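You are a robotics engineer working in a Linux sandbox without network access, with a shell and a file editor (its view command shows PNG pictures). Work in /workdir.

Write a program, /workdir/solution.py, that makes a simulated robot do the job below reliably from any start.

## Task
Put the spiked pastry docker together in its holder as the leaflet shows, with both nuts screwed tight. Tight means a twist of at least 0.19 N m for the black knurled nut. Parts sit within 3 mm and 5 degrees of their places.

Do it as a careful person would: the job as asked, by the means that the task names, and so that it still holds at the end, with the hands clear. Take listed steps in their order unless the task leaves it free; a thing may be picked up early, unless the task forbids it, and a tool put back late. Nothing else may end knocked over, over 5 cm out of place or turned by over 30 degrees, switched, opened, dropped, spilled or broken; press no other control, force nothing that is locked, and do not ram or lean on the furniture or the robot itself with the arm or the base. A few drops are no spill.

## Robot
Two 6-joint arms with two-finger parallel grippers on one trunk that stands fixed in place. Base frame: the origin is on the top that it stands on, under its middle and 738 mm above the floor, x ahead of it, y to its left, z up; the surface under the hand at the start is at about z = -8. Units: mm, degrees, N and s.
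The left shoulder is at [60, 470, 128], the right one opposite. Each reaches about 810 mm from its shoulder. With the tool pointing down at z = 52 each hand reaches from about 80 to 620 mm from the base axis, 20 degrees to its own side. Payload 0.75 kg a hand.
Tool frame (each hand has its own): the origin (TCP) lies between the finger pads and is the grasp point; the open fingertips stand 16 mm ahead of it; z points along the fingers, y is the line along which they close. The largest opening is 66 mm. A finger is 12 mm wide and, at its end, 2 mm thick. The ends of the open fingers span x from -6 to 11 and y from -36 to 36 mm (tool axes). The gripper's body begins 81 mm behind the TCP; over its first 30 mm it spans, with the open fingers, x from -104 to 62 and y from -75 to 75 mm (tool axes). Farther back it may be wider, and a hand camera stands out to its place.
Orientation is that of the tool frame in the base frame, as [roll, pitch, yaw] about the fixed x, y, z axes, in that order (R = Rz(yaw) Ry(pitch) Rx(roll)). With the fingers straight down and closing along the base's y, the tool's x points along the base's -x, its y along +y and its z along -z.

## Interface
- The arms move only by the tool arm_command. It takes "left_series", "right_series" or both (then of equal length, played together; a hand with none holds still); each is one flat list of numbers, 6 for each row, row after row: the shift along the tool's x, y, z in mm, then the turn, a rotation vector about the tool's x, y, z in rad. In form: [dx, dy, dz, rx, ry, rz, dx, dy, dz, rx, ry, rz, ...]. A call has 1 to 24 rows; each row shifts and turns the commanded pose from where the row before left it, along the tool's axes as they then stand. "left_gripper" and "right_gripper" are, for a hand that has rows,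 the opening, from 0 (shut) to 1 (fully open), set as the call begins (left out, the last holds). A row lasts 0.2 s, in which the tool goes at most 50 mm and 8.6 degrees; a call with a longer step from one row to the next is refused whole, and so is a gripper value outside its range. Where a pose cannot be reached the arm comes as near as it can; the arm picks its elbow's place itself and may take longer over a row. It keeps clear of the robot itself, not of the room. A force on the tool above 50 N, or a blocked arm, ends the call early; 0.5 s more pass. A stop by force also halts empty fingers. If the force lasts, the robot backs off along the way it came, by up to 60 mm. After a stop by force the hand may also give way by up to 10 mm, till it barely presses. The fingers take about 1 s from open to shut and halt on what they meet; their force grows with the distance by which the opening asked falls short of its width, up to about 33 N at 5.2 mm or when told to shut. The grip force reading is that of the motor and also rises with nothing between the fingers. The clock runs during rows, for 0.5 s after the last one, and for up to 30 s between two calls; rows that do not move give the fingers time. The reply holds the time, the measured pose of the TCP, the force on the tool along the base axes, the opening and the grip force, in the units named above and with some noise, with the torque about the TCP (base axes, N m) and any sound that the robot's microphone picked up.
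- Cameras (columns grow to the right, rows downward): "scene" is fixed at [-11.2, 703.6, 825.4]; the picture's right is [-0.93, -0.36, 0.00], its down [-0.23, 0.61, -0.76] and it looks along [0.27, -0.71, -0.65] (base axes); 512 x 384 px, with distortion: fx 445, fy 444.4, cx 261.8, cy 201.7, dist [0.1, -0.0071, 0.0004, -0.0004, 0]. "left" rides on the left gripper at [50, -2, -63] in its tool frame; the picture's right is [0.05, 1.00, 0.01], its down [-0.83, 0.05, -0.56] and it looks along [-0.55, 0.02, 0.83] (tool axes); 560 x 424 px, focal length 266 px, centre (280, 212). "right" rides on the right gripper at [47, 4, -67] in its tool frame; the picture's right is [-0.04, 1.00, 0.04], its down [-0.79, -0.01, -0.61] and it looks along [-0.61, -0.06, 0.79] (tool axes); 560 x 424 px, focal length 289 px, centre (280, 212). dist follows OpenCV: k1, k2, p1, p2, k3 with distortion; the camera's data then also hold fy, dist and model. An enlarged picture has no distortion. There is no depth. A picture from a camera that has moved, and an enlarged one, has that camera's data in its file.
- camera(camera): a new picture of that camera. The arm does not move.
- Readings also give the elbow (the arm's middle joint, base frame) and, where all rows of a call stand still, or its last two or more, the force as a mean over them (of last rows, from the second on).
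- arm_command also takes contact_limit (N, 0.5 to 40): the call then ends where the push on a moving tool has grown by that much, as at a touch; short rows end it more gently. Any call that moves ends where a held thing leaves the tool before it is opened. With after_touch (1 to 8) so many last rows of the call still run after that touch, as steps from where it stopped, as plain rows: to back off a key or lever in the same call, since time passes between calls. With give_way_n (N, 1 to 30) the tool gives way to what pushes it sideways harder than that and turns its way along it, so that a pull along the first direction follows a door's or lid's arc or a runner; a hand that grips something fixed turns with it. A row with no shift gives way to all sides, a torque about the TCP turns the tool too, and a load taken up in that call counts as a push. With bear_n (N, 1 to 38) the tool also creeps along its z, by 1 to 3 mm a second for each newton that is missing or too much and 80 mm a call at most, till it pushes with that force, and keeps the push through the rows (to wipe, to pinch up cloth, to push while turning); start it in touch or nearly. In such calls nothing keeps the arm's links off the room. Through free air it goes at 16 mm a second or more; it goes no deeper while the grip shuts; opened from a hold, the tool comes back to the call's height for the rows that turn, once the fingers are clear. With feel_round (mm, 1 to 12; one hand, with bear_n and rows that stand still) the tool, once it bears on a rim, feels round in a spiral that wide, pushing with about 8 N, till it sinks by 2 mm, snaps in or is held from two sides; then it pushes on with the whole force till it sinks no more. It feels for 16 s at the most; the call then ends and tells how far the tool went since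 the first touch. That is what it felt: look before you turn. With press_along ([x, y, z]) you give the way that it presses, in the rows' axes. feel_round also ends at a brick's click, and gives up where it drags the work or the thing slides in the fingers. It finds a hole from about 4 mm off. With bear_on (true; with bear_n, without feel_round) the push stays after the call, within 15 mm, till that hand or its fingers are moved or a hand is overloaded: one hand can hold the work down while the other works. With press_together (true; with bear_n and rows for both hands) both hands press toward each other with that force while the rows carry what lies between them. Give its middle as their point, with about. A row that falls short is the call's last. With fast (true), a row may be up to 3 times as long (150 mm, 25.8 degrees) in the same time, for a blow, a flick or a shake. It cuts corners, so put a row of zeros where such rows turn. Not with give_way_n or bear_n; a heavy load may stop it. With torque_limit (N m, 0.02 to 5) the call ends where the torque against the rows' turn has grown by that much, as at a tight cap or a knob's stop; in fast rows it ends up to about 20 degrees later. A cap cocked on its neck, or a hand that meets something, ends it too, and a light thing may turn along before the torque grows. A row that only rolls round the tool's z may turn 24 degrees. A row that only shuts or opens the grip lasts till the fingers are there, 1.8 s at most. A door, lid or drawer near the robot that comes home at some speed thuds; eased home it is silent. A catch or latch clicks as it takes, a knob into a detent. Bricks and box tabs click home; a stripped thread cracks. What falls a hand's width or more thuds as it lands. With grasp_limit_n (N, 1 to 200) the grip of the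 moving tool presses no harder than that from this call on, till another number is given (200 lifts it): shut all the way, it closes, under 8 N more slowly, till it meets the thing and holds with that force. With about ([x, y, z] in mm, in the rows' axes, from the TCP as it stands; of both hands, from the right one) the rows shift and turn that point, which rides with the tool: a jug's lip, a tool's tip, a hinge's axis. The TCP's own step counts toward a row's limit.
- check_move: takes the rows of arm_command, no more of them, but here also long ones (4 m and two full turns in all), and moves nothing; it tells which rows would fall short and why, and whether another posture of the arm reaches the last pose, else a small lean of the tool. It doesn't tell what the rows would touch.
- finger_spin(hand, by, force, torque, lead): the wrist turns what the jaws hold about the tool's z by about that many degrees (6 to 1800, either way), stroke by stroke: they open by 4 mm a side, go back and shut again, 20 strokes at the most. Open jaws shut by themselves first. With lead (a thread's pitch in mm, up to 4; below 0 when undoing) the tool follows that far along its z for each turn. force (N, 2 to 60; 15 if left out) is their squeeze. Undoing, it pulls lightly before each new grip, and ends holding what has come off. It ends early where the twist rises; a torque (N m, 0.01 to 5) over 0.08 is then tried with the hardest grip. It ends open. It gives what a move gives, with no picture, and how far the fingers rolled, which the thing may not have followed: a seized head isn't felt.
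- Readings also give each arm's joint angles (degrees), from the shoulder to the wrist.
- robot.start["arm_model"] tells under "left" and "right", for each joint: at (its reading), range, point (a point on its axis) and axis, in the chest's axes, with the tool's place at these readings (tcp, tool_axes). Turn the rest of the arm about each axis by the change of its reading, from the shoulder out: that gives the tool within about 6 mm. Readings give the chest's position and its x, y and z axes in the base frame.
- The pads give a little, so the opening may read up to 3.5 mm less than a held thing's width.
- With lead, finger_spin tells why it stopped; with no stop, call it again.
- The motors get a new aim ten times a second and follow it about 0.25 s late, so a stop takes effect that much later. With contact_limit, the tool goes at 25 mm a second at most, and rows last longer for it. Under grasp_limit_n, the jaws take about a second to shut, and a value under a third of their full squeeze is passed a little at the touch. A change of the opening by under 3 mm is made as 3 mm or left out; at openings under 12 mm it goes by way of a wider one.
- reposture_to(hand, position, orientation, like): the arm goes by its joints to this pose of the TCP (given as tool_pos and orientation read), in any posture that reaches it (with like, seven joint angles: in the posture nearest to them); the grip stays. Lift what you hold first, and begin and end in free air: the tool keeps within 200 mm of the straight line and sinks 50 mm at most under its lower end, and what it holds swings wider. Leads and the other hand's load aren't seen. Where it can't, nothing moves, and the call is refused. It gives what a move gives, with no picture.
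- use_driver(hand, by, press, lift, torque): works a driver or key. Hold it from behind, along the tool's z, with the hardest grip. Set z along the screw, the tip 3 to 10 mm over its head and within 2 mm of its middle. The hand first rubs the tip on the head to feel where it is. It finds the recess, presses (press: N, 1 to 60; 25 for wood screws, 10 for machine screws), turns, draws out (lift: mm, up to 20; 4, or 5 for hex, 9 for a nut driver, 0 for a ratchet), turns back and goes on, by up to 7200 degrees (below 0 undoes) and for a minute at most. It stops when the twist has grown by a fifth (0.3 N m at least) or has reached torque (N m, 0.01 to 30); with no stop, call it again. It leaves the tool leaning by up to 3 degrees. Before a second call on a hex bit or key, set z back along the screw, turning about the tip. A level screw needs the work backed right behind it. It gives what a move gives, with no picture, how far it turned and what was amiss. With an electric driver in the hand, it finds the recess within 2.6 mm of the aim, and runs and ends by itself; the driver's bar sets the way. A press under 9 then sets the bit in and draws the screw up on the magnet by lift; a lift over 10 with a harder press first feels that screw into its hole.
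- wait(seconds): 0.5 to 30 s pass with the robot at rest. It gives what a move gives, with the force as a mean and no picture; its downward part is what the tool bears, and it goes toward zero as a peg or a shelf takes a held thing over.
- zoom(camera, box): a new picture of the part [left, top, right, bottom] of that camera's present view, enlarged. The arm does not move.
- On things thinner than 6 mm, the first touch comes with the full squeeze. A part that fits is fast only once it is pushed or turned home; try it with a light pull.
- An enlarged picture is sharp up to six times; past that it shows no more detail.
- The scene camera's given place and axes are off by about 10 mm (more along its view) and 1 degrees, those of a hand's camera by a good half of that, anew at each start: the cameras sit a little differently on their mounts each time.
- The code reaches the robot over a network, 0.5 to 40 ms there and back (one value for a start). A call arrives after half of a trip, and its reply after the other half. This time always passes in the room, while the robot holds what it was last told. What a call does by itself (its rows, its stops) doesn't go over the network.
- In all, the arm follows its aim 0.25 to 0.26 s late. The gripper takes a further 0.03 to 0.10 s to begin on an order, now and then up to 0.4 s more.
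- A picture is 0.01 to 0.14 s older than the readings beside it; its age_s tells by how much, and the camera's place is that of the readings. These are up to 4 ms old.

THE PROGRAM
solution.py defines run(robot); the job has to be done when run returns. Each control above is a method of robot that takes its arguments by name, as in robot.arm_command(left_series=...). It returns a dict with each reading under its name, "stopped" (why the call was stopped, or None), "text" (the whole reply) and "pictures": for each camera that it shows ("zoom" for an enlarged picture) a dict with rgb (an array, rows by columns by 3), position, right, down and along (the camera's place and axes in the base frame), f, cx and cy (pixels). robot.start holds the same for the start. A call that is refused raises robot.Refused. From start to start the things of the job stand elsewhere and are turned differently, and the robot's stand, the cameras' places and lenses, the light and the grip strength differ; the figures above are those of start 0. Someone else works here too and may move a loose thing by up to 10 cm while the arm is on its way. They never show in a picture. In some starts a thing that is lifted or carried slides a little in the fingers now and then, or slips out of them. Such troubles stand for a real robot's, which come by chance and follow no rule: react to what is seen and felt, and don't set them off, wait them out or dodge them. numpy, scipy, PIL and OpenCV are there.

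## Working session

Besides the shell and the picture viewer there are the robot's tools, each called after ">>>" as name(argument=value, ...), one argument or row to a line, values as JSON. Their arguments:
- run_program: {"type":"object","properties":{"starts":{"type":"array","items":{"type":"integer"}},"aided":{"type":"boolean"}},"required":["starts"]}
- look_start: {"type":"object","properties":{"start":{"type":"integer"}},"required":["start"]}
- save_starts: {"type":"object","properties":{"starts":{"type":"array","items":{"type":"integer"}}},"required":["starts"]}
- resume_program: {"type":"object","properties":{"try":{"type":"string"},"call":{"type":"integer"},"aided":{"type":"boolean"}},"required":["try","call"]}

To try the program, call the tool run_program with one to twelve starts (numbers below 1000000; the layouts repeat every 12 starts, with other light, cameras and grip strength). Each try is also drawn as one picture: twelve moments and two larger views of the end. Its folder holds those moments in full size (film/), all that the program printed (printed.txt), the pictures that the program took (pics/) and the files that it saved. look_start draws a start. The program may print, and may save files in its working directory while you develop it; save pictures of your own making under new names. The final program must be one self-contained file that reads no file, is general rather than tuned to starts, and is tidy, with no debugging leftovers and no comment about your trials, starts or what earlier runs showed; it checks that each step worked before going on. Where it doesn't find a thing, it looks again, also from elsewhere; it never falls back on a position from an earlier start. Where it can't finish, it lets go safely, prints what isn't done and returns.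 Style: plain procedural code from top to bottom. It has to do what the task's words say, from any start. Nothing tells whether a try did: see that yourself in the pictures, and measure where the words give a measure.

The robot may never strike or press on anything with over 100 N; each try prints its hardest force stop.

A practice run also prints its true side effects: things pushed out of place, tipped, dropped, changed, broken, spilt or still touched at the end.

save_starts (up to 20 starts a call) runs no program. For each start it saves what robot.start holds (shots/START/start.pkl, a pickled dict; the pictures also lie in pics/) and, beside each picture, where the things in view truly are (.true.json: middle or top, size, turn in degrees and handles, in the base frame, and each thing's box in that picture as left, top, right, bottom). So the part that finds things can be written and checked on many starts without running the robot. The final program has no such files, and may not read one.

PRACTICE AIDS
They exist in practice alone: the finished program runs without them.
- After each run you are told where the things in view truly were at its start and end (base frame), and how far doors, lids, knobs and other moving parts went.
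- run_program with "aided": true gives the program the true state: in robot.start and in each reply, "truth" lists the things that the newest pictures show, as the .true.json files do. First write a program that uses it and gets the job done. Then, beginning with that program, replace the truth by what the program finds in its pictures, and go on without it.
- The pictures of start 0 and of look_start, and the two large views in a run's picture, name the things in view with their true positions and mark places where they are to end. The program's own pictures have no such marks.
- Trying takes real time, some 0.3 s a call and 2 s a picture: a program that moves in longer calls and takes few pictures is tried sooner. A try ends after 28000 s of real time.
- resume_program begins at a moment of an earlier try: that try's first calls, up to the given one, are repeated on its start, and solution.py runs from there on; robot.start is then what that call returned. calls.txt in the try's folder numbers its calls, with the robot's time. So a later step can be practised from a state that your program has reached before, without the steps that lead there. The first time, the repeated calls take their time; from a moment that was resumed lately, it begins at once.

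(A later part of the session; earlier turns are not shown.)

View /workdir/dev/a.png

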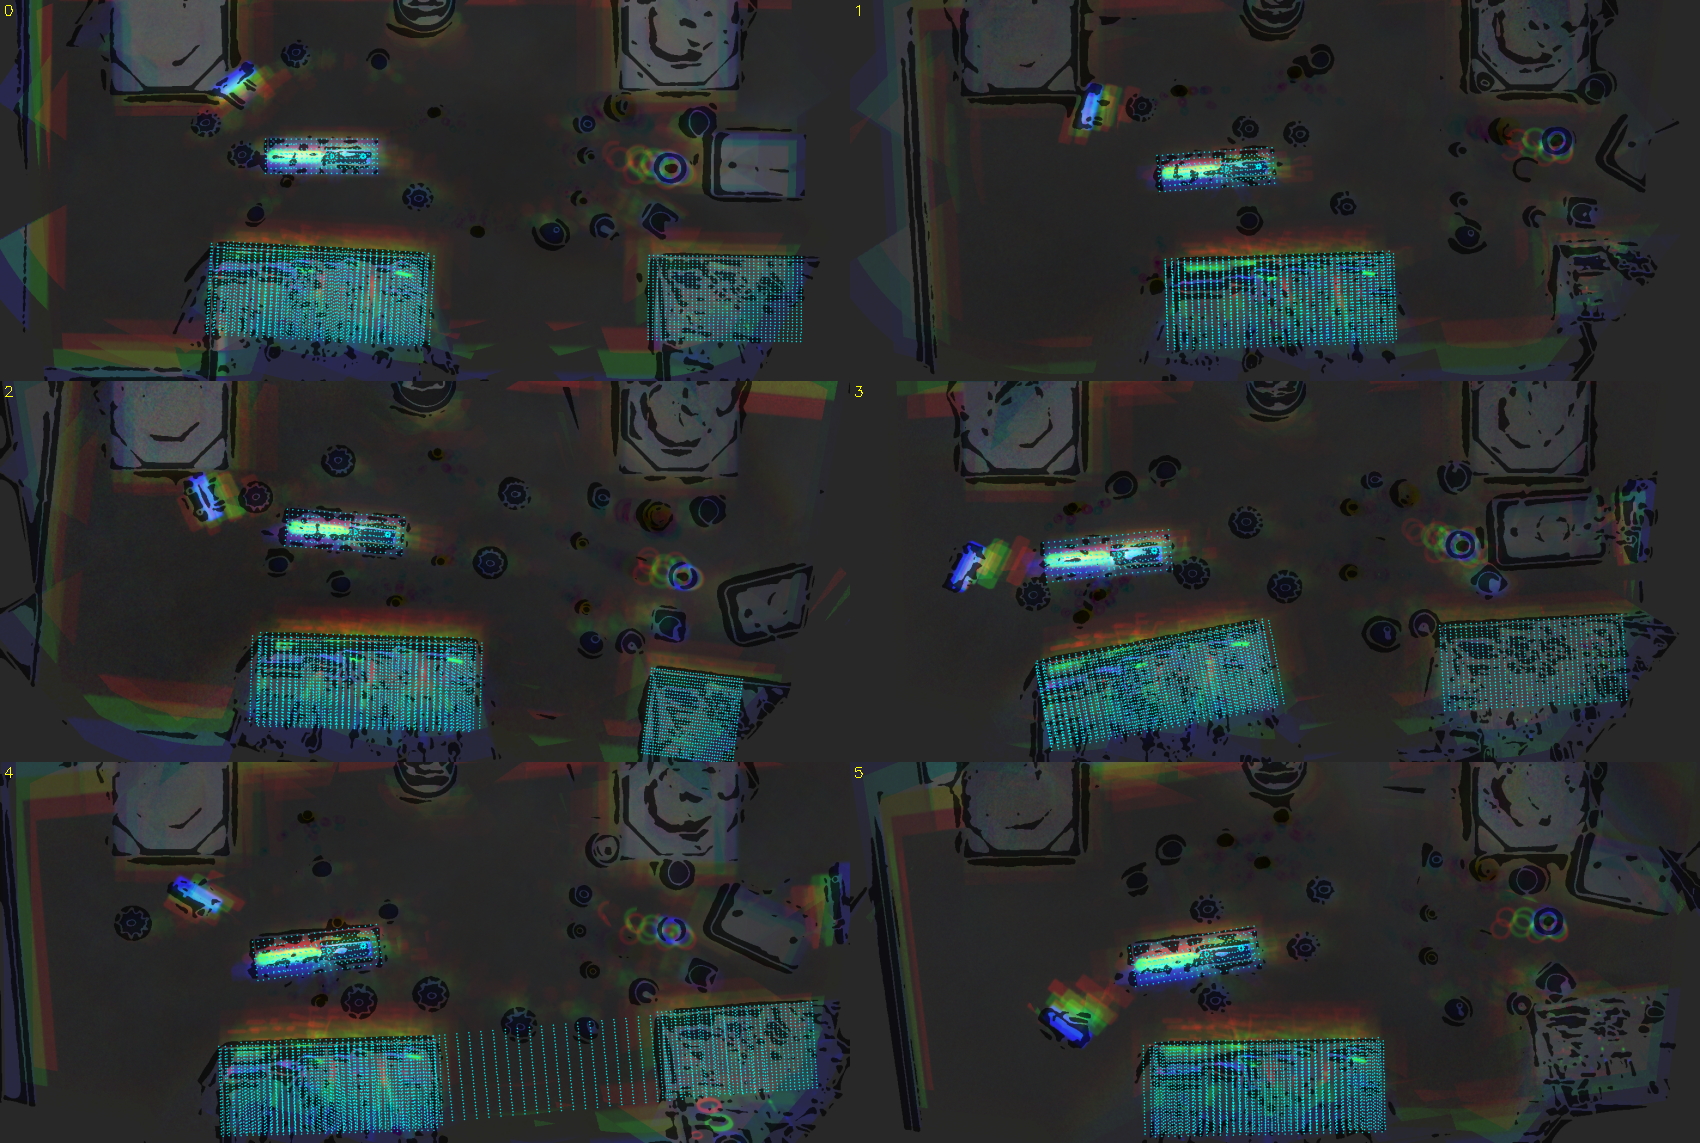

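```bash
cd /workdir/dev && wc -l main.py && sed -n 1,330p main.py
```

```text
776 main.py
"""Puts the spiked pastry docker together in its holder.

Both hand cameras survey the table. Their sightings give the places of the parts and also the errors of
the arms and cameras. Then four wheels with a spacer between each two go on the axle, the side arm goes
over both studs, and a nut is screwed tight on each stud.

Lengths are in mm, with z = 0 on the table top. A pose is a 4 x 4 matrix. That of a part lies in the
middle of its top face and includes the kit's scale; that of the frame lies on the table under the axle,
with x toward the post.
"""
from itertools import combinations, product
from types import SimpleNamespace as Record

import cv2
import numpy as np
from scipy.spatial.transform import Rotation

# The kit at scale 1. The grip is the opening that the fingers read when they hold the part.
PARTS = {"wheel": Record(radius=16.9, height=16, hole=5.9, grip=48.5, lies=16),
         "spacer": Record(radius=10.8, height=10, hole=5.9, grip=20, lies=10),
         "nut": Record(radius=12.6, height=14, hole=3.8, grip=24.5, lies=14),
         "side arm": Record(radius=43, height=8, hole=3.7, grip=25, lies=23)}
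STACK = ["wheel", "spacer", "wheel", "spacer", "wheel", "spacer", "wheel"]
STUDS = {"axle": 0, "post": 60}
BAR_TOP, SHOULDER, STUD_TIP = 18, 114, 135
TIGHT = 0.33  # N m beyond the wrist's own friction

# The hand in tool axes. For the fingers, y counts from the pad.
PAD = np.array([3, 0, 15.5])
FINGER_CORNERS = np.array([(x, y, 16.5) for x in (-2.5, 9) for y in (-0.5, 3.5)]
                          + [(x, y, z) for x, z in ((-38, -65), (21, -40)) for y in (6, 29)])
FINGER_BOXES = np.array([[(-6, 0, 5), (11, 7, 16)], [(-13, 0, -10), (15, 14, 5)],
                         [(-21, 3, -30), (20, 23, -10)], [(-28, 6, -73), (28, 27, -30)]])
BODY_BOXES = np.array([[(-21, 0, -101), (21, 75, -73)], [(-26, 0, -103), (31, 75, -96)],
                       [(19, 0, -98), (62, 17, -73)], [(-42, 0, -230), (20, 28, -87)],
                       [(-117, 0, -140), (-40, 26, -96)]])
LOAD_BOX = np.array([[(-40, 0, 0), (46, 26, 19)]])

# Postures of the six moving joints; the same angles mirror the pose for the other arm.
JOINTS = [0, 1, 3, 4, 5, 6]
PARK = np.radians([-10, -25, 100, 0, 100, 0])
SURVEY = np.radians([[55, -5, 80, 20, 110, 65], [55, -20, 95, 10, 70, 115], [70, 5, 70, -10, 70, 145],
                     [70, 10, 65, 15, 85, 155], [0, -20, 95, 25, 85, 145], [0, -20, 95, 30, 115, 45],
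                     [50, 30, 45, 15, 110, -5], [60, -5, 95, -25, 65, -90], [65, 15, 60, -35, 110, -110],
                     [70, -5, 85, -25, 115, -125], [5, -5, 80, -25, 115, -100]])

# Likely size of an arm's errors: joint offsets, joint sag, base shift and turn, camera shift and turn.
DOUBT = np.r_[1, 1, 1, 3, 3, 3, 0.01, 0.5, 0.5, 0.3, 0.3, 0.01, 6, 6, 8, 0.7, 0.7, 0.7, 5, 5, 10, 0.6, 0.6, 0.6]

MAP_CORNER, MAP_SIZE = np.array([0, -780]), (700, 1560)  # top views, one pixel a mm
ACROSS = np.linspace(-8, 8, 161)  # how far to each side of an outline its edge is sought


# ---------------------------------------------------------------- poses

def rigid(shift=(0, 0, 0), degrees=(0, 0, 0)):
    pose = np.eye(4)
    pose[:3, :3] = cv2.Rodrigues(np.radians(degrees))[0]
    pose[:3, 3] = shift
    return pose


def pose_of(axes, place):
    return rigid(place, Rotation.from_matrix(np.transpose(axes)).as_rotvec(degrees=True))


def level_pose(place, yaw=0, scale=1):
    return rigid(place, (0, 0, yaw)) @ np.diag([scale, scale, scale, 1])


def hand_pose(place, yaw, lean, point):
    """The downward tool pose that brings a point, given in tool axes, to a place."""
    return level_pose(place, yaw) @ rigid(degrees=(0, 180 + lean, 0)) @ rigid(-np.asarray(point))


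def raised(pose, by):
    return rigid((0, 0, by)) @ pose


def nudged(pose, step):
    """The pose shifted (mm), turned about its origin (degrees) and scaled (percent)."""
    moved = pose.copy()
    moved[:3, :3] = rigid(degrees=step[3:6])[:3, :3] @ pose[:3, :3] * (1 + step[6] / 100)
    moved[:3, 3] += step[:3]
    return moved


def apply(pose, points):
    return points @ pose[:3, :3].T + pose[:3, 3]


def yaw_of(pose):
    return np.degrees(np.arctan2(pose[1, 0], pose[0, 0]))


def scale_of(pose):
    return np.linalg.norm(pose[:3, 0])


def tilt_of(pose):
    return np.degrees(np.arctan2(np.linalg.norm(pose[:2, 2]), abs(pose[2, 2])))


def apart(pose, other):
    return np.linalg.norm(pose[:2, 3] - other[:2, 3])


def miss(goal, now):
    turn = Rotation.from_matrix(goal[:3, :3] @ now[:3, :3].T).as_rotvec()
    return np.r_[goal[:3, 3] - now[:3, 3], turn]


# ---------------------------------------------------------------- the arms

def read_pose(reply, name):
    turn = Rotation.from_euler("xyz", reply[name + "_orientation"], degrees=True)
    return rigid(reply[name + "_tool_pos"], turn.as_rotvec(degrees=True))


def make_arm(robot, name):
    model, picture = robot.start["arm_model"][name], robot.start["pictures"][name]
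    chest = np.round(robot.start["chest position"])
    tool = pose_of(model["tool_axes"], model["tcp"] + chest)
    axes, points = np.array(model["axis"])[JOINTS], np.array(model["point"])[JOINTS] + chest
    axes /= np.linalg.norm(axes, axis=1, keepdims=True)
    side = np.sign(axes[0, 2])
    axes[5], points[5] = side * tool[:3, 2], tool[:3, 3]
    twists = np.zeros((6, 4, 4))
    twists[:, :3, :3] = np.cross(np.eye(3), axes[:, None])
    twists[:, :3, 3] = np.cross(points, axes)
    camera = pose_of([picture["right"], picture["down"], picture["along"]], picture["position"])
    start = np.radians(model["at"])[JOINTS]
    arm = Record(robot=robot, name=name, side=side, twists=twists, start=start, aim=start, tool=tool,
                 shoulder=points[1], limits=np.radians(model["range"])[JOINTS], errors=np.zeros(len(DOUBT)),
                 mount=np.linalg.inv(read_pose(robot.start, name)) @ camera, focal=picture["f"],
                 size=np.array(picture["rgb"].shape[1::-1]), load=None)
    take_readings(arm, robot.start)
    return arm


def chain(arm, q):
    """The tool's pose and Jacobian as the robot reckons them, for one posture or many."""
    pose, twists = np.broadcast_to(np.eye(4), np.shape(q)[:-1] + (4, 4)), []
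    for twist, angle in zip(arm.twists, (q - arm.start).T[..., None, None]):
        twists.append(pose @ twist @ np.linalg.inv(pose))
        pose = pose @ (np.eye(4) + np.sin(angle) * twist + (1 - np.cos(angle)) * (twist @ twist))
    pose, twists = pose @ arm.tool, np.array(twists)
    columns = np.concatenate([(twists @ pose)[..., :3, 3], twists[..., [2, 0, 1], [1, 2, 0]]], -1)
    return pose, np.moveaxis(columns, 0, -1)


def tool_pose(arm, q=None, errors=None):
    """Where the tool truly is at these joint readings."""
    q, errors = arm.q if q is None else q, arm.errors if errors is None else errors
    lever = chain(arm, q)[1][..., 2, :] / 300
    pose = chain(arm, q + np.radians(errors[:6] + errors[6:12] * lever))[0]
    return rigid(arm.shoulder + errors[12:15], errors[15:18]) @ rigid(-arm.shoulder) @ pose


def camera_pose(arm, q, errors):
    return tool_pose(arm, q, errors) @ arm.mount @ rigid(errors[18:21], errors[21:24])


def posture(arm, goal, q=None):
    """The joint readings that put the tool at the goal, or None."""
    reach = apply(goal, np.array([0, 0, -200])) - arm.shoulder
    if np.linalg.norm(reach) > 615:
        return None
    if q is None:
        waist = np.arctan2(reach[1], reach[0])
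        wrist = (waist - np.radians(yaw_of(goal))) % (2 * np.pi) - np.pi
        q = np.array([arm.side * waist, 0.2, 1.5, 0, 1.4, arm.side * wrist])
    weight = np.array([0.005] * 3 + [1] * 3)
    for _ in range(25):
        off = miss(goal, tool_pose(arm, q)) * weight
        if np.linalg.norm(off) < 1e-4:
            within = np.all((arm.limits[:, 0] + 0.07 < q) & (q < arm.limits[:, 1] - 0.07))
            return q if within and q[2] > 0.4 and q[4] > 0.4 else None
        slopes = chain(arm, q)[1] * weight[:, None]
        step = np.linalg.solve(slopes.T @ slopes + 1e-4 * np.eye(6), slopes.T @ off)
        q = q + step / max(1, 2 * np.abs(step).max())
    return None


def take_readings(arm, reply):
    """Keeps the readings, with the coarsely given joint angles refined by the tool's pose."""
    q = np.radians(reply[arm.name + "_joint angles"])[JOINTS]
    pose, jacobian = chain(arm, q)
    weight = np.r_[[25] * 3, [2000] * 9]
    wanted = np.r_[miss(read_pose(reply, arm.name), pose), np.zeros(6)] * weight
    arm.q = q + np.linalg.lstsq(np.r_[jacobian, np.eye(6)] * weight[:, None], wanted, rcond=None)[0]
    arm.push = reply[arm.name + "_force"][2]
    arm.twist = reply[arm.name + "_torque"][2]
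    arm.gap = reply[arm.name + "_finger_gap"]


def drive(arm, path, gap=None):
    """Commands one posture a row. False where the robot ended the move early."""
    options = {} if gap is None else {arm.name + "_gripper": float(min(1, gap / 66))}
    for first in range(0, len(path), 24):
        stretch = np.array([arm.aim, *path[first:first + 24]])
        poses = chain(arm, stretch)[0]
        steps = np.linalg.inv(poses[:-1]) @ poses[1:]
        rows = np.c_[steps[:, :3, 3], Rotation.from_matrix(steps[:, :3, :3]).as_rotvec()]
        options[arm.name + "_series"] = rows.round(7).ravel().tolist()
        reply = arm.robot.arm_command(**options)
        take_readings(arm, reply)
        if reply["stopped"] or "out of reach" in reply["text"] or np.abs(stretch[-1] - arm.q).max() > 0.15:
            arm.aim = arm.q
            return False
        arm.aim = stretch[-1]
    return True


def between(arm, begin, end, stride=40):
    """Postures from one to another, close enough to each other for one row each."""
    poses = chain(arm, np.linspace(begin, end, 11))[0]
    steps = np.array([miss(b, a) for a, b in zip(poses, poses[1:])]).reshape(10, 2, 3)
    turn = 0.4 if np.array_equal(begin[:5], end[:5]) else 0.14
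    rows = int((np.linalg.norm(steps, axis=2) * 10 / [stride, turn]).max()) + 1
    return list(np.linspace(begin, end, rows + 1)[1:])


def grip(arm, gap):
    drive(arm, [arm.aim], gap)
    drive(arm, [arm.aim])


def roll(arm, degrees):
    """Turns the wrist; a positive angle tightens."""
    return drive(arm, between(arm, arm.aim, arm.aim + np.radians([0, 0, 0, 0, 0, arm.side * degrees])))


def plumb(arm, q, by, stride=20):
    """Postures straight up or down from q. Past the arm's reach, the shoulder alone lifts."""
    rows = int(abs(by) / stride) + 1
    path = [q]
    for _ in range(rows):
        following = posture(arm, raised(tool_pose(arm, path[-1]), by / rows), path[-1])
        if following is None:
            following = path[-1] + np.eye(6)[1] * by / rows / chain(arm, path[-1])[1][2, 1]
        path += between(arm, path[-1], following)
    return path[1:]


def lift(arm, by, stride=15):
    return drive(arm, plumb(arm, arm.aim, by, stride))


def correct(arm, goal):
    """One step of feedback. Small sideways errors are left to the wrist, whose joints stick least."""
    off, jacobian = miss(goal, tool_pose(arm)), chain(arm, arm.q)[1]
    if np.linalg.norm(off[:2]) > 2.5 or np.linalg.norm(off[3:5]) > 0.02:
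        step = 0.8 * np.linalg.solve(jacobian, off)
    else:
        step = np.linalg.solve(jacobian, off * [0, 0, abs(off[2]) > 0.4, 0, 0, 0])
        step[3:] += 0.7 * np.linalg.solve(jacobian[[0, 1, 5], 3:], off[[0, 1, 5]])
    return drive(arm, between(arm, arm.aim, arm.aim + step, 5))


def settle(arm, goal, within):
    """Corrects the aim till the tool is at the goal. False where it stays well off."""
    for _ in range(15):
        off = miss(goal, tool_pose(arm))
        if np.linalg.norm(off[:2]) < within and abs(off[2]) < 1 and np.linalg.norm(off[3:]) < 0.02:
            return True
        if not correct(arm, goal) or arm.push > 25:
            return False
    return np.linalg.norm(miss(goal, tool_pose(arm))[:3]) < 2.5


def lower(arm, goal, stride):
    """Goes down to the goal in short steps. False where the tool meets something."""
    free = []
    for _ in range(60):
        above = tool_pose(arm)[2, 3] - goal[2, 3]
        if above < 0.6:
            return True
        if not correct(arm, raised(goal, max(0, above - stride))):
            return False
        if above - (tool_pose(arm)[2, 3] - goal[2, 3]) > 0.6 * min(stride, above) and arm.push < 20:
            free.append(arm.push)
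        elif arm.push > (np.median(free) + 5 if free else 20):
            return False
    return False


# ---------------------------------------------------------------- pictures

def project(view, points):
    local = (points - view.pose[:3, 3]) @ view.pose[:3, :3]
    return local[..., :2] / np.maximum(local[..., 2:], 1) * view.focal + view.centre


def sample(image, pixels):
    return cv2.remap(image, pixels.clip(-9, 9999).astype(np.float32), None, cv2.INTER_LINEAR)


def place_view(view):
    """Works out where the camera was, and which pixels the fingers leave free."""
    view.pose = camera_pose(view.arm, view.q, view.arm.errors)
    view.free = np.pad(np.ones(np.subtract(view.rgb.shape[:2], 8), np.uint8), 4)
    for side in (-1, 1):
        corners = (FINGER_CORNERS + [0, view.gap / 2, 0]) * [1, side, 1]
        pixels = project(view, apply(tool_pose(view.arm, view.q), corners))
        cv2.fillConvexPoly(view.free, cv2.convexHull(pixels.astype(np.int32)), 0)
    return view


def make_view(arm, picture):
    return place_view(Record(arm=arm, q=arm.q, gap=arm.gap, rgb=picture["rgb"], focal=picture["f"],
                             centre=np.array([picture["cx"], picture["cy"]]) - 0.5))


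def look(arm):
    return make_view(arm, arm.robot.camera(camera=arm.name)["pictures"][arm.name])


def look_closely(arm, point, radius):
    local = apply(np.linalg.inv(camera_pose(arm, arm.q, arm.errors)), point)
    half = radius * arm.focal * np.linalg.norm(local) / local[2] ** 2
    half = arm.size * np.clip(half / arm.size[1], 1 / 12, 1 / 2)
    middle = np.clip(local[:2] / local[2] * arm.focal + arm.size / 2, half, arm.size - half)
    box = np.r_[middle - half, middle + half].round().astype(int).tolist()
    return make_view(arm, arm.robot.zoom(camera=arm.name, box=box)["pictures"]["zoom"])


def top_view(view, height):
    """The picture as it would lie on a level plane, and where it shows that plane steeply enough."""
    eye = view.pose[:3, 3] - np.r_[MAP_CORNER, height]
```

```bash
cd /workdir/dev && sed -n 330,800p main.py
```

```text
    eye = view.pose[:3, 3] - np.r_[MAP_CORNER, height]
    lens = np.array([[view.focal, 0, view.centre[0]], [0, view.focal, view.centre[1]], [0, 0, 1]])
    warp = lens @ view.pose[:3, :3].T @ np.c_[np.eye(3)[:, :2], -eye]
    rgb, free = (cv2.warpPerspective(image, warp, MAP_SIZE, flags=cv2.INTER_LINEAR | cv2.WARP_INVERSE_MAP)
                 for image in (view.rgb, view.free))
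    return rgb, free & cv2.circle(np.zeros_like(free), (int(eye[0]), int(eye[1])), int(1.25 * eye[2]), 1, -1)


def tints(rgb):
    """Lightness, blueness and redness, each on a log scale; wood doesn't count as red."""
    red, green, blue = np.moveaxis(np.log(rgb.astype(np.float32) + 10), -1, 0)
    return (red + green + blue) / 3, blue - red, red - green - 0.7 * np.maximum(0, green - blue)


def tints_at(view, pose, curve):
    return tints(sample(view.rgb, project(view, apply(pose, curve[:, :3]))[None])[0])


# ---------------------------------------------------------------- outlines
# A curve is an array of rows: a point and the direction along the curve.

def circle(radius, height, x=0, count=48):
    angles = np.linspace(0, 2 * np.pi, count, endpoint=False)
    out = np.c_[np.cos(angles), np.sin(angles), np.zeros(count)]
    return np.c_[radius * out + [x, 0, height], np.cross([0, 0, 1], out)]


def segment(begin, end, count):
    along = np.subtract(end, begin)
    return np.c_[np.linspace(begin, end, count + 2)[1:-1], np.tile(along / np.linalg.norm(along), (count, 1))]


def bar(height, x=0):
    corners = [(x - 43, -13, height), (x + 43, -13, height), (x + 43, 13, height), (x - 43, 13, height)]
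    return np.vstack([segment(corners[i - 1], corners[i], 28 if i % 2 else 12) for i in range(4)])


def flanks(radius, low, high, x, eye):
    """The two lines along which the eye sees past an upright rod."""
    toward = np.arctan2(eye[1], eye[0] - x)
    spread = np.arccos(min(1, radius / np.hypot(eye[1], eye[0] - x)))
    feet = [(x + radius * np.cos(a), radius * np.sin(a)) for a in (toward - spread, toward + spread)]
    return np.vstack([segment((*foot, low), (*foot, high), 16) for foot in feet])


def facing(curve, eye):
    return (np.cross(curve[:, 3:], [0, 0, 1]) * (eye - curve[:, :3])).sum(1) > 0


def stud(tip, x, eye):
    rim = circle(3, tip - 1, x, 24)
    return np.r_[circle(2, tip, x, 24), rim[~facing(rim, eye)], flanks(3, tip - 12, tip - 1, x, eye)]


def outline(kind, eye):
    """The edges that a thing shows to an eye, all in the thing's own axes."""
    if kind == "stud":
        return stud(0, 0, eye)
    if kind == "frame":
        return np.r_[bar(BAR_TOP, 30), circle(9, SHOULDER, 60), flanks(9, 70, SHOULDER, 60, eye),
                     flanks(5, BAR_TOP, SHOULDER, 0, eye), stud(STUD_TIP, 0, eye), stud(STUD_TIP, 60, eye)]
    size = PARTS[kind]
    if kind == "side arm":
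        top, holes = bar(0), np.r_[circle(size.hole, 0, -30, 32), circle(size.hole, 0, 30, 32)]
    else:
        top, holes = circle(size.radius, 0), circle(size.hole, 0)
    foot = (top - [0, 0, size.height, 0, 0, 0])[facing(top, eye) & (kind != "wheel")]
    return np.r_[top, holes, foot]


def edges(view, image, kind, pose):
    """For each point of the outline: how it moves with the pose, the edges across it, whether it shows."""
    curve = outline(kind, apply(np.linalg.inv(pose), view.pose[:3, 3]))
    pixels = project(view, apply(pose, curve[:, :3]))
    normals = (project(view, apply(pose, curve[:, :3] + curve[:, 3:] / 100)) - pixels)[:, ::-1] * [1, -1]
    normals /= np.linalg.norm(normals, axis=1, keepdims=True) + 1e-9
    per_mm = view.focal / apply(np.linalg.inv(view.pose) @ pose, curve[:, :3])[:, 2].mean()
    moves = np.array([project(view, apply(nudged(pose, step), curve[:, :3])) for step in np.eye(7) / 10])
    slopes = ((moves - pixels) * normals).sum(2).T * 10 / per_mm
    line, step = pixels[:, None] + normals[:, None] * ACROSS[:, None] * per_mm, 1.2 * normals[:, None]
    contrast = np.linalg.norm(sample(image, line + step) - sample(image, line - step), axis=2)
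    crest = contrast >= cv2.dilate(contrast, np.ones((1, 7)))
    strength = crest * sample(view.free, line) * np.maximum(0, contrast - 0.25) / (contrast + 0.75)
    shown = sample(view.free, pixels[:, None])[:, 0] > 0
    return slopes[shown], strength[shown], shown


def fit(views, kind, pose, spread):
    """Moves the pose, by about the spread (see nudged), till its outline lies on the pictures' edges.

    Returns it with the share of the outline that found an edge.
    """
    spread, dice, moved = np.array(spread, float), np.random.default_rng(0), np.zeros(7)
    images = [cv2.GaussianBlur(np.sqrt(view.rgb.astype(np.float32)), (0, 0), 1) for view in views]
    for share, slack in ((1, 0.7), (0.5, 0.5), (0.2, 0.3), (0, 0.35), (0, 0.25), (0, 0.25)):
        found = [edges(view, image, kind, pose) for view, image in zip(views, images)]
        slopes, strength, shown = map(np.concatenate, zip(*found))
        if shown.mean() < 0.35:
            return pose, 0
        slopes = slopes * spread
        if share:
            bell = np.exp(-0.5 * (ACROSS[None, 60:101] / slack) ** 2)
            near = np.minimum(0.8, cv2.filter2D(strength, -1, bell))
            tries = dice.uniform(-share, share, (3000, 7)) * (spread > 0)
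            columns = (tries @ slopes.T * 10 + 80.5).clip(0, 160).astype(np.uint8)
            score = near[np.arange(len(near)), columns].mean(1) - 0.01 * ((moved + tries) ** 2).sum(1)
            step = tries[score.argmax()]
        else:
            pull = strength * np.exp(-0.5 * (ACROSS / slack) ** 2)
            weighted = slopes.T * pull.max(1)
            step = np.linalg.solve(weighted @ slopes + 0.1 * np.eye(7),
                                   weighted @ ACROSS[pull.argmax(1)] - 0.1 * moved)
        pose, moved = nudged(pose, step * spread), moved + step
    return pose, (strength[:, np.abs(ACROSS) < 0.45].max(1) > 0.15).mean()


# ---------------------------------------------------------------- finding things

def ring(radius):
    return cv2.circle(np.zeros((2 * radius + 1,) * 2, np.uint8), (radius, radius), radius, 1)


def ring_mean(image, radius):
    return cv2.filter2D(image, -1, ring(radius) / ring(radius).sum())


def candidates(view):
    """Kinds and rough poses of whatever looks like a loose part in a wide picture."""
    rgb, shown = top_view(view, 12)
    usable = cv2.erode(shown, np.ones((31, 31)))
    if not usable.any():
        return []
    light, blue, red = tints(rgb)
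    hub = cv2.erode(light, ring(11))
    dark = cv2.dilate(light + (np.abs(red) + np.abs(blue)) / 2, ring(8))
    scores = {"wheel": np.minimum(hub - ring_mean(light, 2), 2 * (hub - ring_mean(light, 23)) + 0.15),
              "spacer": cv2.erode(blue, ring(8)) - np.maximum(ring_mean(blue, 19), np.median(blue[usable > 0])),
              "nut": (cv2.erode(light, ring(22)) + ring_mean(light, 22)) / 2 - dark}
    found = []
    for (kind, score), top in zip(scores.items(), (13, 15, 19)):
        score = score * usable
        for _ in range(5):
            best, spot = cv2.minMaxLoc(score)[1::2]
            if best > 0.18:
                found.append((kind, level_pose(np.r_[MAP_CORNER + spot, top])))
                cv2.circle(score, spot, 20, 0, -1)
    reds = (red > np.median(red[usable > 0]) + 0.45) & shown
    for contour in cv2.findContours(reds, cv2.RETR_EXTERNAL, cv2.CHAIN_APPROX_NONE)[0]:
        middle, sides, yaw = cv2.minAreaRect(contour)
        if 70 < max(sides) < 115 and 20 < min(sides) < 45:
            found.append(("side arm", level_pose(np.r_[MAP_CORNER + middle, 16], yaw + 90 * (sides[0] < sides[1]),
                                                 max(sides) / 88)))
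    return found


def slid(view, pose, ratio):
    """The pose that looks the same from that many times as far."""
    eye = view.pose[:3, 3]
    return level_pose(eye, 0, ratio) @ rigid(-eye) @ pose


def at_height(view, pose, height):
    return slid(view, pose, (view.pose[2, 3] - height) / (view.pose[2, 3] - pose[2, 3]))


def recognise(view, kind, guess, spread=(5, 5, 0, 0, 0, 0, 12)):
    """The pose of such a part near the guess, or None. A wheel's x runs along one of its upper spikes."""
    size = PARTS[kind]
    pose, support = fit([view], kind, guess, spread + np.eye(7)[5] * 6 * (kind == "side arm"))
    face = tints_at(view, pose, circle(min(11, (size.radius + size.hole) / 2), 0))[0]
    if support < (0.38 if kind == "wheel" else 0.5) or np.subtract(*np.percentile(face, [75, 25])) > 0.15:
        return None
    if kind == "wheel":
        upper, under = (np.mean([tints_at(view, pose, circle(radius, height, count=240))[0]
                                 for radius in (19, 21, 23)], 0).reshape(8, 30).mean(0) for height in (-3, -11))
        spikes = upper + np.roll(under, 15) / 2
        return pose @ rigid(degrees=(0, 0, 1.5 * spikes.argmax())) if spikes.max() - spikes.mean() > 0.17 else None
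    return pose


def sightings(arm, view, kinds):
    """Each part of these kinds in a wide picture, as its kind, an enlarged view and its pose there."""
    for kind, guess in candidates(view):
        if kind in kinds:
            close = look_closely(arm, guess[:3, 3], PARTS[kind].radius + 22)
            pose = recognise(close, kind, guess)
            if pose is not None:
                yield kind, close, pose


def keep_sighting(job, view, kind, pose, height):
    job.sightings.append(Record(arm=view.arm, q=view.q, kind=kind, height=height,
                                local=np.linalg.inv(view.pose) @ pose))


def sighted_places(job, values):
    """Where each line of sight comes down to its thing's height, given the errors and the kit's scale."""
    places = np.zeros((len(job.sightings), 3))
    for arm, errors in zip(job.arms, values[:-1].reshape(2, -1)):
        own = [seen for seen in job.sightings if seen.arm is arm]
        if own:
            cameras = camera_pose(arm, np.array([seen.q for seen in own]), errors)
            rays = np.einsum("nij,nj->ni", cameras[:, :3, :3], [seen.local[:3, 3] for seen in own])
            drop = values[-1] * np.array([seen.height for seen in own]) - cameras[:, 2, 3]
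            places[[seen.arm is arm for seen in job.sightings]] = cameras[:, :3, 3] + rays * (drop / rays[:, 2])[:, None]
    return places


def calibrate(job, widths):
    """Finds the arms' errors that make the sightings of each thing coincide, and returns their places.

    Sightings count as the same thing when they are about a width apart; the widths narrow in turn.
    """
    doubt, usual = np.r_[DOUBT, DOUBT, 0.02], np.r_[0 * DOUBT, 0 * DOUBT, job.scale]
    values = np.r_[job.arms[0].errors, job.arms[1].errors, job.scale]
    kinds = np.array([seen.kind for seen in job.sightings])
    noise = np.array([0.1 + np.linalg.norm(seen.local[:3, 3]) / 2000 for seen in job.sightings])
    for width in widths:
        places = sighted_places(job, values)[:, :2]
        distances = np.linalg.norm(places[:, None] - places, axis=2)
        same = np.exp(-0.5 * (distances / width) ** 2) * (kinds[:, None] == kinds) / noise ** 2
        scatter = (np.eye(len(kinds)) - same / same.sum(1, keepdims=True)) / (noise[:, None] + width / 12)
        slopes = np.array([100 * (scatter @ (sighted_places(job, values + step)[:, :2] - places)).ravel()
                           for step in np.diag(doubt) / 100])
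        values = values - doubt * np.linalg.solve(slopes @ slopes.T + np.eye(len(doubt)),
                                                  slopes @ (scatter @ places).ravel() + (values - usual) / doubt)
    job.arms[0].errors, job.arms[1].errors = values[:-1].reshape(2, -1)
    job.scale = values[-1]
    return sighted_places(job, values)


def mean_top_view(views, height, tint):
    total, count = 0, 0
    for view in views:
        rgb, shown = top_view(view, height)
        value = tints(rgb)[tint]
        if shown.any():
            total, count = total + shown * np.minimum(0.7, value - np.median(value[shown > 0])), count + shown
    return total / (count + np.float32(1))


def find_frame(job, views):
    """The frame's rough pose: red all up the post, with the handle on one side and the bar on the other."""
    post, handle, foot = (cv2.blur(mean_top_view(views, height * job.scale, 2), (15, 15)) for height in (100, 60, 17))
    best = (0, None)
    for _ in range(5):
        redness, spot = cv2.minMaxLoc(post)[1::2]
        cv2.circle(post, spot, 40, 0, -1)
        for yaw in range(0, 360, 2):
            pose = level_pose(np.r_[MAP_CORNER + spot, 0], yaw, job.scale) @ rigid((-60, 0, 0))
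            along = [sample(image, apply(pose, segment((x, 0, 0), (x + 60, 0, 0), 12)[:, :3])[None, :, :2] - MAP_CORNER).mean()
                     for image, x in ((handle, 110), (foot, -8))]
            best = max(best, (min(redness, *along) + sum(along), pose), key=lambda entry: entry[0])
    return best[1] if best[0] > 1 else None


def printed_points(views):
    """Points above the table at which two pictures show the same detail."""
    sift, found, points = cv2.SIFT_create(600, contrastThreshold=0.02), [], [np.zeros((0, 3))]
    for view in views:
        keys, looks = sift.detectAndCompute(cv2.cvtColor(view.rgb, cv2.COLOR_RGB2GRAY), view.free)
        if len(keys) > 1:
            rays = np.c_[cv2.KeyPoint_convert(keys) - view.centre, [view.focal] * len(keys)] @ view.pose[:3, :3].T
            found.append((view.pose[:3, 3], rays / np.linalg.norm(rays, axis=1, keepdims=True), looks))
    for (eye, rays, looks), (other_eye, other_rays, other_looks) in combinations(found, 2):
        for best, second in cv2.BFMatcher().knnMatch(looks, other_looks, 2):
            ray, other = rays[best.queryIdx], other_rays[best.trainIdx]
            if best.distance < 0.8 * second.distance and ray @ other < 0.99:
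                far, other_far = np.linalg.lstsq(np.c_[ray, -other], other_eye - eye, rcond=None)[0]
                point = eye + far * ray
                if np.linalg.norm(point - other_eye - other_far * other) < 1.5 and 80 < far < 700 and point[2] > 25:
                    points.append(point)
    return np.vstack(points)


def find_leaflets(views):
    """Points that cover the standing leaflets: leaning planes full of print."""
    points, dice, covers = printed_points(views), np.random.default_rng(0), [np.zeros((0, 3))]
    while len(points) > 40:
        face = np.zeros(len(points), bool)
        for first, second, third in points[dice.integers(len(points), size=(600, 3))]:
            normal = np.cross(second - first, third - first)
            if 0.2 * np.linalg.norm(normal) < abs(normal[2]) < 0.7 * np.linalg.norm(normal):
                near = np.abs((points - first) @ normal) < 3 * np.linalg.norm(normal)
                near &= np.linalg.norm(points - np.median(points[near], 0), axis=1) < 380
                face = max(face, near, key=np.sum)
        if face.sum() < 40:
            break
        middle = points[face].mean(0)
        normal = np.linalg.svd(points[face] - middle, full_matrices=False)[2][2]
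        along = np.cross([0, 0, 1], normal) / np.linalg.norm(normal[:2])
        upward = np.cross(normal, along) / np.linalg.norm(normal[:2])
        spans = (points[face] - middle) @ along
        covers.append([middle + span * along + (height - middle[2]) * upward
                       for span in np.linspace(spans.min() - 15, spans.max() + 15, 36) for height in range(0, 271, 10)])
        points = points[~face]
    return np.vstack(covers)


# ---------------------------------------------------------------- keeping clear

def block(low, high):
    return np.array(list(product(*(np.linspace(a, b, int((b - a) / 10) + 1 + (b > a)) for a, b in zip(low, high)))))


def rod(radius, low, high, x=0, y=0):
    rings = [circle(radius, z, x, 8 + radius // 2)[:, :3] for z in np.linspace(low, high, int((high - low) / 10) + 2)]
    return np.vstack(rings) + [0, y, 0]


def robot_points(job):
    """Points that cover the arms' feet and the camera pole between them."""
    points = [rod(48, 0, 70, 15), rod(32, 70, 330, 10)]
    for x, y, _ in (arm.shoulder for arm in job.arms):
        points += [rod(80, 10, 100, x, y), rod(60, 100, 170, x, y)]
    return np.vstack(points)


def obstacles(job, but=None):
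    points = [job.fixed]
    if job.frame is not None:
        holder = [block((-28, -34, 10), (190, 34, 10)), block((-21, -21, 18), (81, 21, 18)),
                  block((135, -23, 20), (160, 23, 70)), block((70, -11, 60), (187, 11, 74)),
                  rod(9, 18, SHOULDER, 60), rod(5, 18, SHOULDER), rod(3, SHOULDER, STUD_TIP), rod(3, SHOULDER, STUD_TIP, 60)]
        points.append(apply(job.frame, np.vstack(holder)))
    for part in job.loose + job.mounted:
        if part is not but:
            size = PARTS[part.kind]
            cover = block((-43, -13, 0), (43, 13, 0)) if part.kind == "side arm" else rod(int(size.grip / 2 + 1), -8, 0)
            points.append(apply(part.pose, cover))
    return np.vstack(points)


def clearance(pose, gap, points, loaded=False):
    """The room between the hand and the nearest of the points, 60 mm at most."""
    local = apply(np.linalg.inv(pose), points[np.linalg.norm(points[:, :2] - pose[:2, 3], axis=1) < 230])
    local[:, 1] = np.abs(local[:, 1])
    boxes = np.r_[FINGER_BOXES + [0, gap / 2, 0], BODY_BOXES, LOAD_BOX[:loaded]]
    outside = np.maximum(0, np.maximum(boxes[:, 0] - local[:, None], local[:, None] - boxes[:, 1]))
    return np.sqrt((outside ** 2).sum(2).min(initial=3600))


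def travel(job, arm, goal, gap=None):
    """Moves to a posture over the lowest way that is clear, with the other arm out of the way."""
    for other in job.arms:
        if other is not arm and goal is not PARK and np.abs(other.aim - PARK).max() > 0.1:
            travel(job, other, PARK)
    points, loaded = obstacles(job), arm.load is not None
    ends = tool_pose(arm, np.array([arm.aim, goal]))
    needed = min(25, *(clearance(pose, 66, points, loaded) - 3 for pose in ends))
    for height in (0, 120, 200, 250, 320):
        up, down = ([q] + (plumb(arm, q, height - pose[2, 3]) if height > pose[2, 3] else [])
                    for q, pose in zip((arm.aim, goal), ends))
        poses = tool_pose(arm, np.array(between(arm, up[-1], down[-1], 15)))
        if poses[:, 2, 3].min() > 55 and all(clearance(pose, 66, points, loaded) > max(needed, 12) for pose in poses):
            break
    return drive(arm, up[1:] + between(arm, up[-1], down[-1], 30 if loaded else 40) + down[::-1], gap)


def best_posture(arm, poses, gap, points, room=20):
    """Of tool poses, the one that is upright, roomy and easy to reach: its cost, itself and its posture."""
    rated = []
    for pose in poses:
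        if np.linalg.norm(apply(pose, np.array([0, 0, -200])) - arm.shoulder) < 615:
            free = clearance(pose, gap, points)
            if free > min(4, room / 5):
                rated.append((tilt_of(pose) + 2 * max(0, room - free), pose))
    best = (np.inf, None, None)
    for cost, pose in sorted(rated, key=lambda entry: entry[0]):
        q = posture(arm, pose) if cost < best[0] else None
        if q is not None and (q[2] > 0.75 or pose[2, 3] > 100):
            cost += 30 * max(0, 0.9 - q[2]) + abs(q[5] - arm.q[5]) + 20 * max(0, abs(q[5]) - 2.7)
            best = min(best, (cost, pose, q), key=lambda entry: entry[0])
    return best


# ---------------------------------------------------------------- the survey

def survey(job):
    """Calibrates both arms and finds the parts, the frame and what stands around them."""
    views = []
    for shift in (0, 0.12):
        for arm, q in product(job.arms[::-1], SURVEY + shift * np.array([-1, 0, 0, 0, -1, 0.5])):
            travel(job, arm, q, 66)
            views.append(look(arm))
            for kind, view, pose in sightings(arm, views[-1], PARTS):
                keep_sighting(job, view, kind, pose, PARTS[kind].lies)
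        if len(job.sightings) < 20:
            continue
        places = calibrate(job, [60, 50, 40, 30, 25, 20, 15, 10, 6, 3, 2, 1.5])
        job.loose, scales = [], []
        for seen, place in zip(job.sightings, places):
            camera = Record(pose=camera_pose(seen.arm, seen.q, seen.arm.errors))
            pose = at_height(camera, camera.pose @ seen.local, place[2])
            if (np.linalg.norm(places - place, axis=1) < 3).sum() > 1:
                scales.append(scale_of(pose))
                add_loose(job, seen.kind, level_pose(place, yaw_of(pose), scale_of(pose)))
        job.scale = np.median(scales)
        job.frame = find_frame(job, [place_view(view) for view in views])
        if job.frame is not None:
            job.fixed = np.vstack([job.fixed, find_leaflets(views)])
            light = cv2.GaussianBlur(mean_top_view(views, 8, 0), (0, 0), 2)
            marked = np.abs(light - cv2.GaussianBlur(light, (0, 0), 12)) > 0.08
            job.clutter = 4 * np.argwhere(marked[::4, ::4])[:, ::-1] + MAP_CORNER
            return
    raise RuntimeError("the docker's frame and parts weren't found")


def add_loose(job, kind, pose):
    job.loose = [part for part in job.loose if apart(part.pose, pose) > 14] + [Record(kind=kind, pose=pose, misses=0)]


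def on_frame(job, x, height):
    return job.frame @ rigid((x, 0, height))


def face_frame(job, arm, bearings, x=30):
    """Points the open hand's camera at the studs from the handiest of these bearings to the frame."""
    poses = [hand_pose(on_frame(job, x, STUD_TIP)[:3, 3], yaw_of(job.frame) + bearing, lean, (-25, 0, 50))
             for bearing in bearings for lean in (0, 15, -15)]
    q = best_posture(arm, poses, 66, obstacles(job))[2]
    return q is not None and travel(job, arm, q, 66)


def measure_frame(job):
    """Fits the frame in close pictures from all round, which also sharpen the calibration there."""
    views = []
    for arm in job.arms[::-1]:
        toward = job.frame[:2, 3] - arm.shoulder[:2]
        ahead = np.degrees(np.arctan2(toward[1], toward[0])) - yaw_of(job.frame)
        for bearing in (-140, -70, 0, 70, 140):
            if face_frame(job, arm, [ahead + bearing]):
                views.append(look_closely(arm, on_frame(job, 30, 110)[:3, 3], 60))
    if len(views) < 2:
        raise RuntimeError("the frame is out of reach")
    frame = fit(views, "frame", job.frame, (6, 6, 0, 0, 0, 5, 2.5))[0]
    frame, support = fit(views, "frame", frame, (2, 2, 1, 0, 0, 2, 1))
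    if support < 0.45:
        raise RuntimeError("the frame doesn't look as it should")
    job.scale = scale_of(frame)
    for view, (name, x) in product(views, STUDS.items()):
        pose, support = fit([view], "stud", frame @ rigid((x, 0, STUD_TIP)), (1.5, 1.5, 0, 0, 0, 0, 0))
        if support > 0.6:
            keep_sighting(job, view, name, pose, STUD_TIP)
    calibrate(job, [2, 1.5])
    start = level_pose(frame[:3, 3], yaw_of(frame), job.scale)
    job.frame = fit([place_view(view) for view in views], "frame", start, (2, 2, 1, 0, 0, 1, 0))[0]
```

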